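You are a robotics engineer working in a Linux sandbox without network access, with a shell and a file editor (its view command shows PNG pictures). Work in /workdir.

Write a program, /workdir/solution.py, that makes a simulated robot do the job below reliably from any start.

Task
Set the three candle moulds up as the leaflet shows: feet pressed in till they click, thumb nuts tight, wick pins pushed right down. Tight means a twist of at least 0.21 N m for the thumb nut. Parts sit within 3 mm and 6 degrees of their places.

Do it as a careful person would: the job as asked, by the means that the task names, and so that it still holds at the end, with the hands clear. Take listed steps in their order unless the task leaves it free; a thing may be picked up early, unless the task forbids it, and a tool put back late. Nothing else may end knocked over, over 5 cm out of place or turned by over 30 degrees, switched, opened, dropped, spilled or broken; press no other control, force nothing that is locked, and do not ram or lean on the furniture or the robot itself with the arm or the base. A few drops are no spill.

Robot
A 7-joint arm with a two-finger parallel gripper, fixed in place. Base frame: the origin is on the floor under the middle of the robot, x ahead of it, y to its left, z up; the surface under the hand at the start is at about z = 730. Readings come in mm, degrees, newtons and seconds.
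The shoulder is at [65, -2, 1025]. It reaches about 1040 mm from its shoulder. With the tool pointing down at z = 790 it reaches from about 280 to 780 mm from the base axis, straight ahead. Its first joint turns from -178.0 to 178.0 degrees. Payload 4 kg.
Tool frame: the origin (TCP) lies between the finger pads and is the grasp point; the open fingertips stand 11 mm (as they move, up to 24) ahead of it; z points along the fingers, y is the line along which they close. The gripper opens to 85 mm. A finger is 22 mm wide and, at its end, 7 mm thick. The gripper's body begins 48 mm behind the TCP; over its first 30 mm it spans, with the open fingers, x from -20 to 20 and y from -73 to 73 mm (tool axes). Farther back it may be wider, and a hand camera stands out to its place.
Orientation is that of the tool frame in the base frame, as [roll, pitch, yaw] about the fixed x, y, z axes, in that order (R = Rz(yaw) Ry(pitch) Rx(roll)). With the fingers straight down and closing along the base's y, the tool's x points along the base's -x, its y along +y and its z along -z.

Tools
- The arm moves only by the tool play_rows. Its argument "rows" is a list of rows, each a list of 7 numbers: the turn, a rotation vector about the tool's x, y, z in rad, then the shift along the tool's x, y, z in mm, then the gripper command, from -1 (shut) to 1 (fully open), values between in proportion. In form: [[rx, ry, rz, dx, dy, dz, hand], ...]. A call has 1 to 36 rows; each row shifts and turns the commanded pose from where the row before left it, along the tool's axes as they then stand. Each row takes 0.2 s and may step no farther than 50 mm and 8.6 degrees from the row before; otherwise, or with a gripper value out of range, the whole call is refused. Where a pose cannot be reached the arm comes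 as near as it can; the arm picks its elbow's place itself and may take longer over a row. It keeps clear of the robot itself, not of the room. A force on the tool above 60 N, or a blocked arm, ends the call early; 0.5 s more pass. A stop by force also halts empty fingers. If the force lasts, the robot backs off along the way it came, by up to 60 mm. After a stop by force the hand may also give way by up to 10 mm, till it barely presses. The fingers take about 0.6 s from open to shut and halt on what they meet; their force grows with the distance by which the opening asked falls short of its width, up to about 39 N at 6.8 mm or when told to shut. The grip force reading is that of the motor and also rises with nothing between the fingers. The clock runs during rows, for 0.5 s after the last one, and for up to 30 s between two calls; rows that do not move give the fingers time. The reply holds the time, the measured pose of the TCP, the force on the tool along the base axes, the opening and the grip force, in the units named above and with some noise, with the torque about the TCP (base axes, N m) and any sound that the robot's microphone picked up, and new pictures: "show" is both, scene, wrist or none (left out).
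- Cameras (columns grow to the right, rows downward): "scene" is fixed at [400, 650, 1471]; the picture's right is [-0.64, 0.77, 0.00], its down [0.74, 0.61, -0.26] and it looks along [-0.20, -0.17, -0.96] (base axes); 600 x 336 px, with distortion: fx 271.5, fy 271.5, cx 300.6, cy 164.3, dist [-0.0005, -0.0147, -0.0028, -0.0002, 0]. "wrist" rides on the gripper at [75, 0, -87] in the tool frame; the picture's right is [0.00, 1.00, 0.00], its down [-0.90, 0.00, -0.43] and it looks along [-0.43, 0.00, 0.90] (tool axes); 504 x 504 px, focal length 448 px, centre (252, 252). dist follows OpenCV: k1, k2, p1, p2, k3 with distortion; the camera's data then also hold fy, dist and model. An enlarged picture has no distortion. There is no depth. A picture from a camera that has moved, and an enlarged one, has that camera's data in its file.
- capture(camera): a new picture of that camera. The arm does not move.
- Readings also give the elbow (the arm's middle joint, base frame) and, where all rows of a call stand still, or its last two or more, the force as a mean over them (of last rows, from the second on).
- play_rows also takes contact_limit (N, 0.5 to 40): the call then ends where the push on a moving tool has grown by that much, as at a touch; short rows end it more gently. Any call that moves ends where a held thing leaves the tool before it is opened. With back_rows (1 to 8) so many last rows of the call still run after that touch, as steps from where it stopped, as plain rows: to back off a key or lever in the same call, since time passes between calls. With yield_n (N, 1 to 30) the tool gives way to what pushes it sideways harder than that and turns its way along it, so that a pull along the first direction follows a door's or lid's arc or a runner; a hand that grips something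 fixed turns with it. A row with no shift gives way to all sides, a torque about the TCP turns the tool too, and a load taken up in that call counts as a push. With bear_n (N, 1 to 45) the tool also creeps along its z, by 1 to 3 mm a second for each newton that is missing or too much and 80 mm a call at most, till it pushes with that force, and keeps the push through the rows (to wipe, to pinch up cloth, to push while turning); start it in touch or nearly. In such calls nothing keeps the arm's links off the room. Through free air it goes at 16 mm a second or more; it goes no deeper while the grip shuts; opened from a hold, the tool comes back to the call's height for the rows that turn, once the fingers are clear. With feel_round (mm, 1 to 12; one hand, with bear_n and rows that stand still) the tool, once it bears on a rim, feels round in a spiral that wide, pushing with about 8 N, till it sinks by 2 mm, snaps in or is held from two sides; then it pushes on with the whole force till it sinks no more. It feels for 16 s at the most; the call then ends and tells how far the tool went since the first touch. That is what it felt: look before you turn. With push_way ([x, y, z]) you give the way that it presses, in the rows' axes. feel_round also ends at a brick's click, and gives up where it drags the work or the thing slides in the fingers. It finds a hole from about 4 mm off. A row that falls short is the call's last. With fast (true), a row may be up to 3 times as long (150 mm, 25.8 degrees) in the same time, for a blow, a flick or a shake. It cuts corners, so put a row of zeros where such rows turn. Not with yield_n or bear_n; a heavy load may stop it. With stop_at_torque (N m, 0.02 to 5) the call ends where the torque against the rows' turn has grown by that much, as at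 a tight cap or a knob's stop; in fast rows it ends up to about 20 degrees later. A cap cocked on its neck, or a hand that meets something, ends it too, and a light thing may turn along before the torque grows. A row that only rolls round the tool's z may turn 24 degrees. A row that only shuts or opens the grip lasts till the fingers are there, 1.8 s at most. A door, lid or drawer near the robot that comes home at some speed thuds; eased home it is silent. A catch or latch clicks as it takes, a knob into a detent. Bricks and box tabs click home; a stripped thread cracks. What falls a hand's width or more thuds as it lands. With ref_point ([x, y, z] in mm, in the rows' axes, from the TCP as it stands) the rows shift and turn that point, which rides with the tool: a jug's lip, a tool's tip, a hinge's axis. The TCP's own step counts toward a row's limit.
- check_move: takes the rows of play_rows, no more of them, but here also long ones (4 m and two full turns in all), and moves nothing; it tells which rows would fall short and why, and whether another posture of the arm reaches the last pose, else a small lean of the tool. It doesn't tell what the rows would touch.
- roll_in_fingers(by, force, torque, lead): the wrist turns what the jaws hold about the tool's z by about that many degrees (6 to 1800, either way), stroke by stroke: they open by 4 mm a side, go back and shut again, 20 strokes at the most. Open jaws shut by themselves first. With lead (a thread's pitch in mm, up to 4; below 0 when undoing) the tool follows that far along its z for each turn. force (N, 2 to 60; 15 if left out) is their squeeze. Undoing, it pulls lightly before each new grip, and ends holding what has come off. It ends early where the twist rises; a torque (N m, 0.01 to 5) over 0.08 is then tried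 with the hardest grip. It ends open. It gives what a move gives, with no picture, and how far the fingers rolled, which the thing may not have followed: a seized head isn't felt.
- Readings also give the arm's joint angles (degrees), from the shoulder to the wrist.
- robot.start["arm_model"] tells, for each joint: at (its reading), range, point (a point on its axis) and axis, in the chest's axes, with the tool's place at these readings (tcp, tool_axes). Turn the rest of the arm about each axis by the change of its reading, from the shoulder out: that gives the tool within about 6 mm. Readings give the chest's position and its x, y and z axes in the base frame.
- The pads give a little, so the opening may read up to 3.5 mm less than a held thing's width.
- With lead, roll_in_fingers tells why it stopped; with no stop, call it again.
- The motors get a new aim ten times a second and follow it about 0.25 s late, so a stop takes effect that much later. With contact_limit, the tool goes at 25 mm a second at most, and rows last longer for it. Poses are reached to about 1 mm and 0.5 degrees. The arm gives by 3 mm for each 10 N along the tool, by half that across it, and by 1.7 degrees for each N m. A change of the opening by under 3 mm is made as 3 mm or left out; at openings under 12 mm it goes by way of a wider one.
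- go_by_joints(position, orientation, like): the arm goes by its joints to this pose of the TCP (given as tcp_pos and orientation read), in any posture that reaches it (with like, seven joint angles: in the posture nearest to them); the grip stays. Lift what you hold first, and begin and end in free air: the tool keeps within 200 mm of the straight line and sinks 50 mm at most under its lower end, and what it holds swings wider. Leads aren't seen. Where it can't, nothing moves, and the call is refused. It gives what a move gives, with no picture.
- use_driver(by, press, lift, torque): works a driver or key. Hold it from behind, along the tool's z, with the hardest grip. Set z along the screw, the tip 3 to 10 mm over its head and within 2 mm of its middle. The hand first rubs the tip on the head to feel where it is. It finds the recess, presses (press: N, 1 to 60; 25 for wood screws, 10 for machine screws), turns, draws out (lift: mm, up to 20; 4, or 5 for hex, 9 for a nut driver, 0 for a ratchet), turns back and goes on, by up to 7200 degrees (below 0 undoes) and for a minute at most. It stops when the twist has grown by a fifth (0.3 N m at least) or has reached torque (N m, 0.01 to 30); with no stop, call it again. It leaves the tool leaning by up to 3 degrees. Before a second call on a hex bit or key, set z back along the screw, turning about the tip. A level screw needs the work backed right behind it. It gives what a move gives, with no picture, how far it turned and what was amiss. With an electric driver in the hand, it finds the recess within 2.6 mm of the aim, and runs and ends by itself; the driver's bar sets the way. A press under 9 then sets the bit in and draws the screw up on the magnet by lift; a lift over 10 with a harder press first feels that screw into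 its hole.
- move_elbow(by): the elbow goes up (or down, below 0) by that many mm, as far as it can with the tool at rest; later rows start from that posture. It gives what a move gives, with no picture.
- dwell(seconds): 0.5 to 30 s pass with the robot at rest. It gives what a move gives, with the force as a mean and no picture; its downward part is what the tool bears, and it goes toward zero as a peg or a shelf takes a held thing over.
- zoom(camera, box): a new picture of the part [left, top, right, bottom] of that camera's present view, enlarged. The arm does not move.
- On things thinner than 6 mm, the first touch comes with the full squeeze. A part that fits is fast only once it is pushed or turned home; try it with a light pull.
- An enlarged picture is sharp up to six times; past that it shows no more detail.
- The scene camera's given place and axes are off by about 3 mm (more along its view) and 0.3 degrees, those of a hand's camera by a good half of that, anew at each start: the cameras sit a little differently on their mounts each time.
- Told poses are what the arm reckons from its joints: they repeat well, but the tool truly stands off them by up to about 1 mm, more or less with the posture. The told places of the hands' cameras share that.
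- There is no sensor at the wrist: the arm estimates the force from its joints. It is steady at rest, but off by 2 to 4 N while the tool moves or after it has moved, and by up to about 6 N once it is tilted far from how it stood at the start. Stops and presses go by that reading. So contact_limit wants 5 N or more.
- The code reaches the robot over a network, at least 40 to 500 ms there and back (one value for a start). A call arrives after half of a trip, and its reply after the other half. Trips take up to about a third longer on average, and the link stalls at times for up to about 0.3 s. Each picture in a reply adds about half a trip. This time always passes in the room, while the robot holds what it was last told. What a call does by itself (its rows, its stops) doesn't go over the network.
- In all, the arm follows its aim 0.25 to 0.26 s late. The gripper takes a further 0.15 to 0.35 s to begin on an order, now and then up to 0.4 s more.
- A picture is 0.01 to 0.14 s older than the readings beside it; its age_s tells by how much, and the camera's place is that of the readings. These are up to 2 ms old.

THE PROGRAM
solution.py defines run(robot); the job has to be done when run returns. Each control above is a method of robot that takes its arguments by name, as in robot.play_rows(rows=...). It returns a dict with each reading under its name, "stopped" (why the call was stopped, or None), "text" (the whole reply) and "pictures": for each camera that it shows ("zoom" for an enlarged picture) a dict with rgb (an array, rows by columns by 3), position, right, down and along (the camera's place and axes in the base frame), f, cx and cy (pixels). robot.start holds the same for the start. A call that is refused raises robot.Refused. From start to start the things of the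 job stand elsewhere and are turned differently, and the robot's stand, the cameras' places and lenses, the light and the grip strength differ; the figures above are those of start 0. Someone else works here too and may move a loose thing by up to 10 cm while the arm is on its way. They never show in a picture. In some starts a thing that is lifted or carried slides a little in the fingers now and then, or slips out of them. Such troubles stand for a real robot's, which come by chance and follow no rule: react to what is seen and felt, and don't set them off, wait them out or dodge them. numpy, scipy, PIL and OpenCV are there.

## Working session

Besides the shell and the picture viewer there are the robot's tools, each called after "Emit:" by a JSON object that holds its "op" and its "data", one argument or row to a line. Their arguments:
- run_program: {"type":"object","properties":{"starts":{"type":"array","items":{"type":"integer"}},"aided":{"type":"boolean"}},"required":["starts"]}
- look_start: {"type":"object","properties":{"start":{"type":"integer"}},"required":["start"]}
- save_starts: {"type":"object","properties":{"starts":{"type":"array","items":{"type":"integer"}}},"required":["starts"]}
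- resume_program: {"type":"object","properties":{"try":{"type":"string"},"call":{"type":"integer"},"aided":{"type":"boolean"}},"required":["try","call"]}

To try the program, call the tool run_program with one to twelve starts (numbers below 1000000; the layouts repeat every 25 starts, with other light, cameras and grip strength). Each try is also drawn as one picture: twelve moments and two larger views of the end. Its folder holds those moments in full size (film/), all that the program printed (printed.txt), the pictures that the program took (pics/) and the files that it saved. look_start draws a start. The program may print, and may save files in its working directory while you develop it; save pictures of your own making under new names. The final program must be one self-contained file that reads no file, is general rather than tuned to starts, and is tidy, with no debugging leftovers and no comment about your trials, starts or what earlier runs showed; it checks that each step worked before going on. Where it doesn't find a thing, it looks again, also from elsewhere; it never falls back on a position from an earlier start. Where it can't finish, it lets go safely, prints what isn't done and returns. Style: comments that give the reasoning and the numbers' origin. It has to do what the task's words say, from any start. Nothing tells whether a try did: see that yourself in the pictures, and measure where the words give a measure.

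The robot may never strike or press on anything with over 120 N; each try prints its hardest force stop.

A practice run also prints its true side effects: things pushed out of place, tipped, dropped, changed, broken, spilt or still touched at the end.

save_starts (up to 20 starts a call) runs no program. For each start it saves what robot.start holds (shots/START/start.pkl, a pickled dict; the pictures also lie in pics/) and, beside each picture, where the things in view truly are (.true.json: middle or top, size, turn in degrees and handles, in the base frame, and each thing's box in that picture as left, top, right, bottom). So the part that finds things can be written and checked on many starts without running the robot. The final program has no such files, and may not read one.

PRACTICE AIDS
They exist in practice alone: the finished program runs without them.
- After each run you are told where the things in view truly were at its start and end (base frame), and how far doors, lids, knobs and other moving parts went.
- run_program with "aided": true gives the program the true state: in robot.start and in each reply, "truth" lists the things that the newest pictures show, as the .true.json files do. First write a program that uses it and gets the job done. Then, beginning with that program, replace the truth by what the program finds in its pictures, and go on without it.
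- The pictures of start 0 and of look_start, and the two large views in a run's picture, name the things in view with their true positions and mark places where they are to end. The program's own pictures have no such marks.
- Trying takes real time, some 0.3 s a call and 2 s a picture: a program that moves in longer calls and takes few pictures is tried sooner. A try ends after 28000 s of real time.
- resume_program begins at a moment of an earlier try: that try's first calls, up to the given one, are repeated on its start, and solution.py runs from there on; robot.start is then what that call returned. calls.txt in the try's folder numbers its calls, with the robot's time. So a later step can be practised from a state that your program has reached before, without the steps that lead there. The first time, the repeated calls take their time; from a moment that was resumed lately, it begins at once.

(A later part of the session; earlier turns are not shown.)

```bash
cd /workdir && ls && wc -l src/* && cat dev/build.sh && cat dev/lg.sh && cat src/f_job.py
```

```text
dev
pics
runs
shots
solution.py
src
start0
survey.py
tmp
  248 src/a_shapes.py
  201 src/b_vision.py
  250 src/c_arm.py
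  321 src/d_scene.py
  309 src/e_search.py
  570 src/f_job.py
 1899 total
#!/bin/bash
# dev/build.sh [extra files]  -> solution.py
cd /workdir; cat src/*.py "$@" > solution.py; python -c "compile(open('solution.py').read(),'s','exec')"
#!/bin/bash
# compact log
sed -e 's/; the commanded pose[^]]*//' -e 's/stopped in row \([0-9]*\): the force on the tool changed by as much as was asked/TOUCH\1/' -e "s/play_rows //; s/'contact_limit'/cl/; s/roll_in_fingers/roll/; s/'lead': 1.25, //" -e "s/['\"]//g; s/  */ /g; s/\[v\([0-9]*\)\]/v\1/g" runs/$1/log.txt | cut -c1-${2:-200}


# ------------------------------------------------------------------------------------------------
# The job
# ------------------------------------------------------------------------------------------------

TIGHT = 0.3     # N m. The task asks for 0.21; the fingers slip on a nut at about 0.45
NUT_BITE = 6.5  # the fingertips stay this far above a nut's underside: on its rim, not its collar


class Job:
    def __init__(self, robot):
        self.arm, self.scene = Arm(robot), Scene()
        self.held = self.in_hand = None     # the part in the fingers, and its pose in the tool
        self.origin = None                  # where that part lay
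        self.tight = False
        # Going round the board the same way each time would wind the arm's first joint to its stop.
        self.way_round = itertools.cycle((1, -1))

    # Moving and looking -------------------------------------------------------------------------

    def check(self):
        """Raises Trouble if the last move was stopped, or has lost the part."""
        if self.held and self.arm.width < self.held.width - 6:
            raise Trouble(f"the {self.held.name} slipped out")
        if self.arm.stopped:
            raise Trouble(self.arm.stopped)

    def travel(self, goal):
        """Goes to a pose by a free way. If the arm is in its own way, it is untangled first."""
        arm = self.arm
        load = self.held and (self.in_hand, self.held.box)
        for tangled in (arm.turned_over, True):
            if tangled:
                arm.untangle()
            arm.follow(Room(self.scene, self.held).route(arm.tool, arm.roll, goal, arm.width, load))
            if "robot's body" not in str(arm.stopped):
                self.check()
                if distance(arm.tool, goal) < 10 and turn_between(arm.tool, goal) < 5:
                    return
        raise FellShort("the arm fell short")

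    def look_down(self, point):
        with suppress(FellShort):   # a view from nearby will do
            self.travel(overview(point))
        return self.arm.look()

    def look_twice(self, point):
        """Two views from above, 170 mm apart, so that they tell heights as well."""
        aside = 85 * unit(np.cross(UP, point - SHOULDER))
        return [self.look_down(point + way * aside) for way in (-1, 1)]

    def behind_others(self, views, part):
        """The views, told what may hide this part in them."""
        for view in views:
            view.cover = np.r_[view.hand, self.scene.faces(part)]
        return views

    # Finding things -----------------------------------------------------------------------------

    def find_plate(self, leads):
        """Looks at these points in turn till the plate shows, then makes sure from right above."""
        scene = self.scene
        for point in leads:
            for needed, half in ((0.38, 230), (0.6, 40)):
                views = [self.look_down(point)]
                merit, plate = find_flat(scene.assembly, views, grid(pose([*point[:2], BOARD_Z]),
                                                                    half, 6), range(0, 180, 4))
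                if merit < needed:
                    break
                point = plate[:3, 3]
            else:
                return scene.move_plate(plate)
        raise Trouble("the base plate is not to be seen")

    def survey(self):
        """Views of the board and 130 mm round it, in which each spot shows at least twice."""
        path = [(x, -150) for x in (-300, -100, 110, 320)] + [(x, 140) for x in (320, 110, -100, -300)]
        return [self.look_down(apply(self.scene.plate, [x, y, 0]))
                for x, y in path[::next(self.way_round)]]

    def take_stock(self):
        """Finds the plate, the board, every part and the other things, and calibrates the camera."""
        arm, scene = self.arm, self.scene
        arm.shift(max(CLEAR_Z - arm.tool[2, 3], 0) * UP)
        ahead = heading(arm.tool[:3, 3] - SHOULDER)
        self.find_plate([SHOULDER + turn(2, angle) @ [570, 0, 0] for angle in
                         sorted(range(-90, 70, 26), key=lambda angle: abs(angle - ahead))])
        views = self.survey()
        middle, close = scene.plate[:3, 3], []
        for twist in (135, 45, -45, -135):      # the fingertips pass 25 mm over the posts
            self.travel(pose(middle + (POST_TOP + 36) * UP,
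                             turn(2, heading(middle - SHOULDER) + twist) @ DOWN))
            close.append(arm.look())
        # End for end, only the plate's outer seats differ. All these views together settle that.
        fits = []
        for yaw in (0, 180):
            mount, plate = calibrate(views, close, scene.plate @ pose(axes=turn(2, yaw)))
            fits.append((agreement(PLATE, plate, views + close)[0], mount, plate))
        share, arm.mount, plate = max(fits, key=first)
        if share < 0.7:     # it is nearly 0.9 when all is well
            raise Trouble("the views of the base plate don't agree")
        scene.plate = levelled(plate, BOARD_Z)
        for view in views:
            view.camera = view.told @ arm.mount

        yaw = heading(plate[:3, 0])
        merit, board = find_flat(BOARD, views, grid(levelled(plate, TABLE_Z), 110, 5),
                                 yaw + np.arange(-12, 12.1, 1))
        if merit < 0.4:
            raise Trouble("the board is not to be seen")
        if board[:3, 1] @ (middle - SHOULDER) < 0:      # the holder is on the far side
            board = board @ pose(axes=turn(2, 180))
        scene.board, scene.holder = board, board @ pose(HOLDER_PLACE)
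        points = grid(board, BOARD_HALF + 30, 10)
        scene.grey = usual_tint(views, points[scene.ground(points, -8) > TABLE_Z])
        scene.table_tint = usual_tint(views, points[scene.ground(points, 8) == TABLE_Z])
        self.find_parts(scene.parts, views)
        scene.clutter = find_clutter(views, scene)

    def find_parts(self, parts, views):
        """Finds these parts in a survey. The plain ones come first, and then can't mislead."""
        scene, unsure = self.scene, []
        spots = grid(scene.board @ pose([0, 40, 0]), BOARD_HALF + [160, 95], 4)
        for part in sorted(parts, key=lambda part: (part.tint is None, -part.sides)):
            fits = find_part(part, self.behind_others(views, part), scene, spots, scene.haunts(part))
            if fits and fits[0][0] >= SURE:
                part.T = fits[0][1]
            else:
                unsure.append((part, [apply(T, part.hold) for _, T in fits]))
        for part, leads in unsure:
            others = cKDTree(scene.faces().mean(axis=1))
            leads = [point for i, point in enumerate(leads) if others.query(point)[0] > 22
                     and all(np.linalg.norm(point - earlier) > 50 for earlier in leads[:i])]
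            self.find_near(part, leads[:4], 50)

    def find_near(self, part, points, half):
        """Looks closer round each of these points, till the part is found. Returns the merit."""
        best = LIKELY, None
        for point in points:
            views = self.behind_others(self.look_twice(point), part)
            best = max([best] + find_part(part, views, self.scene, grid(pose(point), half, 4),
                                          self.scene.haunts(part)), key=first)
            if best[0] >= SURE:
                break
        merit, part.T = best
        return merit

    def find_again(self, part, point):
        """A part has been moved, has slipped, or wasn't where it seemed to be."""
        if point is None or self.find_near(part, [point], 140) < GOOD:
            self.find_parts([part], self.survey())
        if part.T is None:
            raise Trouble(f"the {part.name} is not to be seen")

    def measure_plate(self, views):
        """The plate is loose and creeps when it is touched, so it is measured before each use."""
        scene = self.scene
        share, plate = refit(scene.assembly, scene.plate, views,
                             lambda: [climb(scene.assembly, scene.plate, views, (0, 0, 0), [2])],
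                             0.6, (3, 3, 0.5, 0.01, 0.01, 2))
        if share < 0.45:
            raise PlateMoved("the base plate has moved")
        # A slight error in the camera's height is kept in the pose, as it holds for the parts too.
        scene.move_plate(levelled(plate, np.clip(plate[2, 3], BOARD_Z - 1.5, BOARD_Z + 1.5)))

    def measure_held(self, views):
        """A part turns to the pads as they shut, and may slide between them on the way."""
        arm, part = self.arm, self.held
        expected = arm.tool @ self.in_hand
        along, closing = expected[:3, 2], arm.tool[:3, 1]
        aside = unit(np.cross(closing, along))
        axes = np.c_[aside, np.cross(along, aside), along]
        # One camera hardly tells how far off a thin pin is; but a pin only slides along itself.
        thin = part.kind == "pin"
        doubt = (0.5 if thin else 3, 0.5, 3, 1, 5, 0.01 if part.sides == ROUND else 3)

        def others():
            slides = itertools.product([0] if thin else [0, -4, 4], [0], range(-12, 7, 3))
            yield from (shifted(expected, axes @ slide) for slide in slides)
            if not thin:
                yield climb(part.shape, expected, views, part.hold)
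            if part.shape is BRIDGE:
                yield slid(expected, views)

        share, T = refit(part.shape, expected, views, others, 0.8, doubt, axes=axes, about=part.hold)
        if share < 0.4:
            raise Trouble(f"the {part.name} doesn't show in the fingers")
        self.in_hand = inverse(arm.tool) @ part.like(T, arm.tool @ self.in_hand)
        for view in views:
            view.cover = np.r_[view.hand, apply(T, part.shape.faces)]

    # Taking and setting down --------------------------------------------------------------------

    def choose(self, part):
        """A grasp for the part, and the poses to set it down in first, if that is better or needed."""
        room = Room(self.scene, part)
        rise = part.entry - part.rest + 20
        taking, setting, T, grasp = room.plan(part, self.scene.places(part), rise, True)
        cost, spots = taking + setting, None
        if cost > USUAL_COST[part.kind] + 5 + 10 * part.moves:
            for tilt in TILTS[part.kind]:
                free = room.free_spots(part, tilt)
                staged = room.plan(part, free, 20, False)
                if staged[0] + USUAL_COST[part.kind] + 4 < cost and staged[1] < np.inf:
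                    cost, T, grasp, spots = 0, *staged[2:], free
                if cost < np.inf:
                    break
        if cost == np.inf:
            raise Trouble(f"there is no room to take the {part.name}")
        part.T = T
        return grasp, spots

    def take(self, part):
        """Picks a part up. Returns the poses to stand it in, or None if it can go to its place."""
        arm, scene = self.arm, self.scene
        needed = 0.5
        for _ in range(5):
            grasp, spots = self.choose(part)
            part.failed.append(part.T @ grasp.T)
            arm.grip(grasp.width + PLAY)
            self.travel(backed(part.T @ grasp.T, GATE))
            merit, T = measure(part, part.T, self.behind_others([arm.look()], part), scene)
            if merit < needed:
                before = apply(part.T, part.hold)
                self.find_again(part, before)
                if np.linalg.norm(apply(part.T, part.hold) - before) < 3:
                    needed = 0.3    # it is there, but shows badly from so near
                part.failed.pop()
                continue
            part.T = part.like(T, part.T)
            goal = part.T @ grasp.T
            if (distance(backed(goal, GATE), arm.tool) < 15
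                    and Room(scene, part).cost(goal, grasp.width, LIFT) < np.inf):
                break
            part.failed.pop()
        else:
            raise Trouble(f"the {part.name} can't be made out")
        for by in (35, 22):
            arm.line(backed(goal, by))
        if not arm.line(goal, contact_limit=10):
            arm.shift((goal[:3, 3] - arm.tool[:3, 3]) * 0.7)
        elif distance(arm.tool, goal) < 3:      # the fingertips have met the board a little early
            arm.shift(2.5 * UP)
        self.check()
        arm.grip(0)
        if not -4.5 < arm.width - grasp.width < 3 and not -4.5 < arm.width - part.width < 3:
            raise Trouble(f"the fingers didn't get the {part.name}")
        self.held, self.in_hand, self.origin = part, inverse(grasp.T), part.T
        arm.sounds.clear()
        arm.shift(LIFT * UP, step=10)
        self.check()
        part.failed.pop()
        return spots

    def hover(self, spots, rise):
        """Carries the held part to this height over the handiest of these poses, and returns that."""
        G = inverse(self.in_hand)
        room = Room(self.scene, self.held)
        spot = room.best_spot(G, max(self.arm.width, self.held.width), spots, rise - 12)[1]
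        if spot is None:
            raise Trouble(f"there is no room to set the {self.held.name} down")
        self.travel(from_course(within_stretch(to_course(shifted(spot, rise * UP) @ G), LONGEST - 4)))
        return spot

    def let_go(self):
        arm, part = self.arm, self.held
        part.T, self.held = arm.tool @ self.in_hand, None
        arm.grip(max(arm.width, part.width) + PLAY)
        arm.retreat(GATE)

    def set_down(self, spots):
        """Sets the held part down in the handiest of these poses."""
        arm = self.arm
        spot = self.hover(spots, LIFT)
        self.measure_held([arm.look()])
        arm.line(shifted(spot, LIFT * UP) @ inverse(self.in_hand))
        arm.line(shifted(spot, 5 * UP) @ inverse(self.in_hand), contact_limit=12)
        self.check()
        arm.shift(-9 * UP, step=2, contact_limit=5)
        self.held.moves += 1
        self.let_go()

    def put_aside(self):
        """Sets the held part on a free spot or back where it lay, if there is room for that."""
        part = self.held
        with suppress(Trouble):
            self.set_down(Room(self.scene, part).free_spots(part, TILTS[part.kind][0]) + [self.origin])

    # Fitting parts ------------------------------------------------------------------------------

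    def sight(self):
        """Measures the held part and its place in one picture, so that the camera's errors cancel.

        Returns the frame in which the place is given. A pin's hole is small, and is in the bridge,
        which has play on the posts; so it is measured itself, in an enlarged picture as well.
        """
        arm, scene = self.arm, self.scene
        views = [arm.look()]
        if self.held.kind == "pin":
            views.append(arm.look(apply(arm.tool @ self.in_hand, -4 * UP)))
        self.measure_held(views)
        self.measure_plate(views[:1])
        if self.held.kind != "pin":
            return scene.plate
        bridge, = scene.of_kind("bridge")
        bridge.T = fit(BRIDGE, bridge.T, views, (1, 1, 0.3, 0.01, 0.01, 1))
        return bridge.like(bridge.T, scene.plate) @ inverse(bridge.place)

    def put_in(self, part):
        """Lowers the held part into its place, as far as it goes with a light push, and lets go."""
        arm, scene = self.arm, self.scene
        spot = self.hover(scene.places(part), part.entry - part.rest + 32)
        place = inverse(scene.plate) @ shifted(spot, -part.rest * UP)
        # A pin that is held may jam at its foot's hole; let go there, it finds its own way in.
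        enough = 25 if part.kind == "pin" else part.rest + 2
        for _ in range(4):
            for heights in ((24, 18, 13), (10, 7, 4.5, 2)):
                goal = self.sight() @ place @ inverse(self.in_hand)
                arm.glide(shifted(goal, part.entry * UP), heights)
                self.check()
            # The arm gives by 3 mm for each 10 N, so the moves aim well below the place.
            aim = self.lowest(goal) if part.kind == "foot" else -10
            for limit in (6, 14):
                arm.shift((goal[2, 3] + aim - arm.tool[2, 3]) * UP, step=2, contact_limit=limit)
                height = arm.tool[2, 3] - goal[2, 3]
                if not enough < height < part.entry - 1:
                    break
            if height <= enough and arm.width > part.width - 6:
                return self.let_go()
            arm.shift((part.entry + 30 - height) * UP, step=10)
            self.check()
        raise Trouble(f"the {part.name} doesn't go in")

    def lowest(self, goal):
        """How far above goal the hand has to stop, to keep 3 mm from a seat's rim and the posts."""
        room, boxes = Room(self.scene, self.held), hand_boxes(self.arm.width)
        return next((height for height in np.arange(0, self.held.rest, 0.5)
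                     if min(room.gaps(shifted(goal, height * UP), boxes)) >= 3), self.held.rest)

    def inspect(self, part):
        """Measures a part on the plate from where the hand is. Returns its height over its place."""
        scene = self.scene
        scene.mark(part, False)
        view = self.arm.look()
        view.cover = np.r_[view.hand, apply(part.T, part.shape.faces)]
        try:
            self.measure_plate([view])
        finally:
            scene.mark(part, part.fast)
        place = scene.plate @ part.place
        # It may have stayed where it was let go, or have dropped from there.
        guesses = [pose([*place[:2, 3], z], part.T[:3, :3])
                   for z in np.arange(max(part.T[2, 3], place[2, 3]), place[2, 3] - 1.5, -2.5)]
        share, T = refit(part.shape, guesses[0], self.behind_others([view], part), lambda: guesses[1:],
                         1, (1, 1, 3, 2, 2, 0.01 if part.sides == ROUND else 8))
        if share < 0.45 or not scene.accept(part, T):
            raise Trouble(f"the {part.name} doesn't sit in its place")
        return T[2, 3] - place[2, 3]

    def press(self, part, opening, forces):
        """Presses on a part's top with the fingertips, harder each time, till it clicks.

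        Returns how far above its place the part was felt to stand.
        """
        arm, scene = self.arm, self.scene
        above = part.T[2, 3] - (scene.plate @ part.place)[2, 3]
        arm.grip(opening)
        G = pose((part.shape.high[2] + fingertip(opening)) * UP, DOWN)
        spots = [shifted(part.T @ spin, -above * UP) for spin in part.turns]
        spot = Room(scene, part).best_spot(G, max(opening - PLAY, 0), spots, above + 10)[1]
        if spot is None:
            raise Trouble(f"there is no room to press the {part.name}")
        goal = spot @ G
        self.travel(shifted(goal, (above + 22) * UP))
        arm.glide(goal, above + np.array([14, 9, 5]))
        for force in forces:
            arm.shift((goal[2, 3] - 5 - force - arm.tool[2, 3]) * UP, step=2, contact_limit=force)
            if "snap" in arm.sounds:
                break
        height = arm.tool[2, 3] - goal[2, 3]
        part.T = shifted(part.T, (max(height, 0) - above) * UP)
        arm.retreat(50)
        arm.grip(part.width + PLAY)
        return height

    def install(self, part):
        """One try at getting a part from where it lies into its place."""
        for _ in range(6):
            spots = self.take(part)
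            if spots is None:
                break
            self.set_down(spots)
        else:
            raise Trouble(f"the {part.name} doesn't stand up")
        self.put_in(part)
        self.inspect(part)

    def seat(self, part):
        """Presses a foot in till it clicks, or a pin right down, or runs a nut down its thread."""
        arm, scene = self.arm, self.scene
        if part.kind == "foot":
            # It clicks at about 20 N. The fingertips stand on its top ring, 12 mm from its axis.
            for _ in range(3):
                if not part.fast and "snap" not in arm.sounds:
                    self.press(part, 24, (15, 25, 33))
                part.fast = part.fast or "snap" in arm.sounds
                arm.sounds.clear()
                self.inspect(part)
                if part.fast:
                    return
            raise Trouble(f"the {part.name} doesn't click")
        if part.kind == "pin":
            # The pads give by about 1 mm. A pin that isn't felt at all is not in its hole.
            if not any(-2.5 < self.press(part, 0, (force,)) < 1 for force in (12, 25)):
                scene.mark(part, False)
                raise Trouble("the wick pin doesn't go right down")
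            scene.mark(part, True)
        if part.kind == "nut":
            self.run_down(part)

    # The thumb nuts -----------------------------------------------------------------------------

    def over_nut(self, nut):
        """Brings the open hand upright over a nut on its post. Returns the gap under the nut."""
        arm = self.arm
        twist = heading(nut.T[:3, 3] - SHOULDER)
        goal = pose(nut.T[:3, 3] + (NUT_BITE + fingertip(nut.width) + 20) * UP, turn(2, twist) @ DOWN)
        arm.grip(nut.width + PLAY + 6)
        self.travel(goal)
        return self.inspect(nut)

    def turn_nut(self, nut, angle, torque):
        """Turns the nut under the hand on by this angle. Returns whether this twist came first."""
        arm = self.arm
        yaw = heading(arm.tool[:3, 0])
        yaw += (heading(nut.T[:3, 0]) - yaw + 15) % 30 - 15     # facing two of its twelve sides
        bite = nut.gap + NUT_BITE + fingertip(nut.width)
        goal = pose(apply(self.scene.plate @ nut.place, bite * UP), turn(2, yaw) @ DOWN)
        arm.glide(goal, (14, 9, 4, 0))
        self.check()
        nut.fast = True
        angle, reached = arm.screw(angle, torque)
        down = angle / 360 * THREAD_LEAD
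        nut.gap, nut.T = nut.gap - down, nut.T @ pose(-down * UP, turn(2, -angle))
        arm.grip(nut.width + PLAY + 6)
        arm.retreat(20)
        return reached

    def run_down(self, nut):
        """Runs a nut down with a light grip, till it all but touches the bridge.

        Counted turns give the gap to 0.1 mm. A picture is only good to 1 mm, but shows whether the
        nut has followed the fingers.
        """
        for _ in range(8):
            seen = self.over_nut(nut)
            if abs(seen - nut.gap) > 1.6:
                nut.gap = seen - 0.5    # better to stop too soon
            if nut.gap < 0.25:
                return
            angle = min((nut.gap - 0.1) / THREAD_LEAD * 360, 750)   # one call does no more
            if self.turn_nut(nut, angle, 0.08) and nut.gap < 1.6:
                nut.gap = 0.0
                return
        raise Trouble("the thumb nut doesn't run down its thread")

    def tighten(self):
        """Tightens the nuts alternately, a twelfth of a turn at a time, till each was tight twice.

        They have to go down evenly. The bridge is a lever on the outer tubes: a nut that is ahead
        lifts the far end nine times as much, and then tips its tube and foot out of their seat.
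        """
        nuts = self.scene.of_kind("nut")
        for _ in range(30):
            nut = min(nuts, key=lambda nut: (nut.firm, -nut.gap))
            if nut.firm == 2:
                return
            self.over_nut(nut)
            nut.firm += self.turn_nut(nut, 30, TIGHT)
        raise Trouble("a thumb nut doesn't get tight")

    # The whole ----------------------------------------------------------------------------------

    def recover(self, part, trouble):
        """Gets the hand free and empty after a mishap, and finds out where things are now."""
        arm, scene = self.arm, self.scene
        where = None if part.T is None else apply(part.T, part.hold)
        if self.held:
            arm.grip(0)
            if arm.width < part.width - 6:
                self.held, where = None, arm.tool[:3, 3]
        if not self.held:
            arm.grip(max(arm.width, part.width + PLAY))
            if arm.tool[2, 3] < 950:
                arm.retreat(40)
        if isinstance(trouble, PlateMoved):
            self.find_plate([scene.plate[:3, 3]] * 2)
        if self.held and part.kind != "pin":    # a fresh grip may help; a pin is best just kept
            self.put_aside()
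        elif not self.held and not part.placed:
            self.find_again(part, where)
            scene.accept(part, part.T)

    def attend_to(self, part, step):
        """Does a step, and tries again after mishaps. Returns whether it got done."""
        for _ in range(4):
            try:
                step()
                return True
            except (Trouble, self.arm.robot.Refused) as trouble:
                print(f"Trouble: {trouble}.")
                with suppress(Trouble, self.arm.robot.Refused):
                    self.recover(part, trouble)
        return False

    def finish(self, part):
        if self.held:
            self.put_in(part)
            self.inspect(part)
        elif not part.placed:
            if part.T is None:
                self.find_again(part, None)
            self.install(part)
        self.seat(part)

    def work(self):
        """Goes through the leaflet's steps, each only once the one before is complete."""
        scene = self.scene
        try:
            self.take_stock()
        except Trouble as trouble:
            print(f"Trouble: {trouble}.")
            self.take_stock()
        for kind in ("foot", "tube", "bridge", "nut", "pin"):
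            parts = scene.of_kind(kind)
            for part in 2 * parts:      # one that can't be got at may be free once the others are gone
                if not part.done and self.held in (None, part):
                    part.done = self.attend_to(part, partial(self.finish, part))
            if not all(part.done for part in parts):
                return
            if kind == "nut":
                self.tight = self.attend_to(parts[0], self.tighten)
                if not self.tight:
                    return

    def withdraw(self):
        """Sets down what the hand still holds, and raises it well above everything."""
        arm = self.arm
        if self.held:
            self.put_aside()
        if self.held:
            arm.shift((TABLE_Z - arm.tool[2, 3]) * UP, step=5, contact_limit=5)
            self.let_go()
        arm.follow(steps_between(to_course(arm.tool, arm.roll), within_stretch(to_course(
            shifted(arm.tool, max(CLEAR_Z - arm.tool[2, 3], 0) * UP), arm.roll))))


def run(robot):
    job = Job(robot)
    try:
        job.work()
    except (Trouble, robot.Refused) as trouble:
        print(f"Trouble: {trouble}.")
    with suppress(robot.Refused):
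        job.withdraw()
    names = Counter(part.name for part in job.scene.parts if not part.done)
    left = [f"{count} {name}{'s' * (count > 1)} to fit" for name, count in names.items()]
    left += [] if job.tight else ["the thumb nuts to tighten"]
    print(f"Not done. Still left: {', '.join(left)}." if left else "The moulds are set up.")
```

```bash
cd /workdir && dev/lg.sh 047_start220 220 | head -80
```

```text
 3 7 flat 0.27 [606.8 211.1 739. ] y-0.1 t0.0
 5 12 flat 0.83 [330.9 499.5 739. ] y-0.1 t0.0
 7 18 flat 0.96 [330.9 499.2 739. ] y-0.0 t0.0
 31 63 flat 0.87 [331.1 469.6 730. ] y-0.1 t0.0
 31 63 find round foot 8 [(0.85, [199, 325, 753], 0)] 2s 
 31 63 find wick pin 8 [(0.75, [393, 603, 800], 1)] 2s 
 31 63 find wick pin 8 [(0.75, [329, 603, 800], 0)] 1s 
 31 63 find wick pin 8 [(0.65, [272, 603, 799], 0), (0.65, [272, 603, 799], 0), (0.62, [272, 603, 799], 0), (0.49, [281, 586, 797], 176)] 118s 
 31 63 find thumb nut 8 [(0.71, [477, 308, 747], 0)] 2s 
 31 63 find thumb nut 8 [(0.78, [287, 330, 747], 0)] 2s 
 31 63 find six-sided foot 8 [(0.89, [107, 586, 753], 0)] 1s 
 31 63 find square foot 8 [(0.89, [123, 509, 753], 0)] 1s 
 31 63 find bridge 8 [(0.96, [331, 397, 746], 0)] 13s 
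 31 63 find round tube 8 [(0.47, [126, 709, 760], 77), (0.45, [654, 662, 755], 90), (0.45, [654, 662, 755], 90), (0.45, [253, 501, 795], 76)] 29s 
 31 63 find six-sided tube 8 [(0.84, [653, 663, 754], 90)] 7s 
 31 63 find square tube 8 [(0.77, [534, 327, 779], 0)] 2s 
 35 102 find wick pin 2 [(0.73, [272, 603, 800], 0)] 0s [v1, v2]
 39 108 find round tube 2 [(0.45, [131, 709, 778], 37), (0.45, [131, 709, 778], 37), (0.45, [166, 733, 763], 82), (0.43, [123, 711, 753], 88)] 9s [v3, v4]
 43 123 find round tube 2 [(0.44, [641, 661, 801], 88), (0.44, [641, 661, 801], 88), (0.4, [705, 649, 790], 88), (0.4, [705, 649, 790], 88)] 9s [v5, v6]
 47 138 find round tube 2 [(0.5, [249, 499, 781], 89), (0.5, [249, 499, 781], 89), (0.42, [217, 499, 781], 89), (0.42, [217, 499, 781], 89)] 16s [v7, v8]
 51 152 find round tube 2 [(0.41, [326, 499, 803], 17), (0.38, [390, 496, 781], 86), (0.38, [390, 496, 781], 86), (0.36, [320, 498, 779], 90)] 12s [v9, v10]
 51 152 stock mount [-0.34 1.13 0.25] [331. 498.9 739. ] y-0.1 t0.0 15120
 51 152 == square foot [123.2 509.2 739. ] y65.8 t0.0 real 306s
 51 152 grasp (0.0, 7.5, 0.0, 0.0, 0.0) staged lean 8
 54 168 gate square foot 0.94 moved [-0.1 -0.1 0. ] tilt 0.0 v11
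 60 176 took 48.8
 62 179 held [ 0.94 263. ] slid [-0. -0.1 -0.4] 0.2 [v12]
 65 185 * {cl: 5} [91.5, 449.0, 764.1] F [-1.5, -1.5, -0.5] w 48.8 [TOUCH4]
 67 189 grasp (0.0, 7.5, 0.0, 0.0, 0.0) staged lean 7
 70 193 gate square foot 0.92 moved [-0.1 0.3 -0.6] tilt 0.0 v13
 76 202 took 48.8
 78 204 held [ 0.93 259. ] slid [-0.8 -0. -0.5] 0.1 [v14]
 81 209 * {cl: 5} [90.7, 449.0, 763.8] F [-0.7, -1.1, 0.8] w 48.8 [TOUCH5]
 83 212 grasp (0.0, 7.5, 0.0, 0.0, 0.0) staged lean 8
 86 216 gate square foot 0.94 moved [-0.1 0.1 -0.1] tilt 0.0 v15
 92 224 took 48.8
 94 226 held [ 0.94 263. ] slid [ 0.3 -0.1 -0.2] 0.2 [v16]
 97 232 * {cl: 5} [90.8, 448.0, 764.5] F [-0.6, -2.7, 1.1] w 48.8 [TOUCH5]
 99 234 grasp (0.0, 7.5, 0.0, 0.0, 0.0) staged lean 8
 102 239 gate square foot 0.91 moved [ 0.2 0.3 -0.6] tilt 0.0 v17
 108 248 took 48.8
 110 250 held [ 0.93 263. ] slid [-0.6 0. 0.5] 0.3 [v18]
 113 255 * {cl: 5} [90.4, 449.2, 764.9] F [-1.1, -1.0, -1.3] w 48.8 [TOUCH5]
 115 258 grasp (0.0, 7.5, 0.0, 0.0, 0.0) staged lean 8
 118 262 gate square foot 0.9 moved [0.3 0.2 0. ] tilt 0.0 v19
 124 271 took 48.8
 126 273 held [ 0.92 263. ] slid [-0.2 -0. -0.1] 0.1 [v20]
 129 278 * {cl: 5} [90.6, 449.1, 764.3] F [-0.5, -1.8, -0.5] w 48.8 [TOUCH5]
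 131 281 grasp (0.0, 7.5, 0.0, 0.0, 0.0) staged lean 8
 134 285 gate square foot 0.91 moved [-0. 0.1 -0.3] tilt 0.0 v21
 140 294 took 48.8
 142 296 held [ 0.9 262. ] slid [-0.8 0. -0.2] 0.1 [v22]
 145 301 * {cl: 5} [90.9, 448.9, 764.8] F [0.1, -2.0, 1.1] w 48.8 [TOUCH4]
 147 304 !! TROUBLE Trouble(the square foot doesnt stand up) install:1724 < finish:1853 < attend_to:1838
 153 313 find square foot 2 [(0.86, [91, 450, 753], 0)] 1s [v23, v24]
 153 313 grasp (0.0, 7.5, 0.0, 0.0, 0.0) staged lean 8
 156 319 gate square foot 0.91 moved [ 0.3 -0.4 0. ] tilt 0.0 v25
 162 328 took 48.8
 164 330 held [ 0.92 263. ] slid [-0.2 0. -0.2] 0.3 [v26]
 167 335 * {cl: 5} [90.1, 448.0, 764.3] F [-1.8, -0.1, 1.3] w 48.8 [TOUCH5]
 169 338 grasp (0.0, 7.5, 0.0, 0.0, 0.0) staged lean 7
 172 342 gate square foot 0.92 moved [-0.2 0.2 -0.5] tilt 0.0 v27
 178 351 took 48.8
 180 353 held [ 0.93 263. ] slid [-0.2 0. 0.1] 0.1 [v28]
 183 358 * {cl: 5} [90.9, 448.6, 764.8] F [-1.4, 0.2, -0.5] w 48.8 [TOUCH5]
 185 361 grasp (0.0, 0.0, 0.0, 0.0, 0.0) staged lean 0
 188 365 gate square foot 0.91 moved [ 0. -0.3 -0.3] tilt 0.0 v29
 194 374 took 48.8
 196 379 held [ 0.93 264. ] slid [-0.1 0. -0.1] 0.2 [v30]
 199 384 * {cl: 5} [90.2, 370.6, 764.8] F [0.4, 0.3, -1.0] w 48.8 [TOUCH5]
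 201 387 grasp (0.0, 0.0, 0.0, 0.0, 0.0) staged lean 0
 204 391 gate square foot 0.89 moved [ 0.2 0.1 -0.7] tilt 0.0 v31
 210 400 took 48.8
 212 402 held [ 0.92 263. ] slid [-0.2 -0.1 -0.4] 0.6 [v32]
 215 407 * {cl: 5} [91.5, 369.7, 764.4] F [-0.2, 0.3, 0.2] w 48.8 [TOUCH5]
 217 410 grasp (0.0, 0.0, 0.0, 0.0, 0.0) staged lean 0
 220 413 gate square foot 0.93 moved [ 0.2 -0. -0.8] tilt 0.0 v33
 226 422 took 48.8
 228 424 held [ 0.9 271. ] slid [ 0.1 -0.1 0.3] 0.7 [v34]
 231 429 * {cl: 5} [90.7, 369.7, 765.3] F [-1.5, 0.3, 0.9] w 48.8 [TOUCH4]
```

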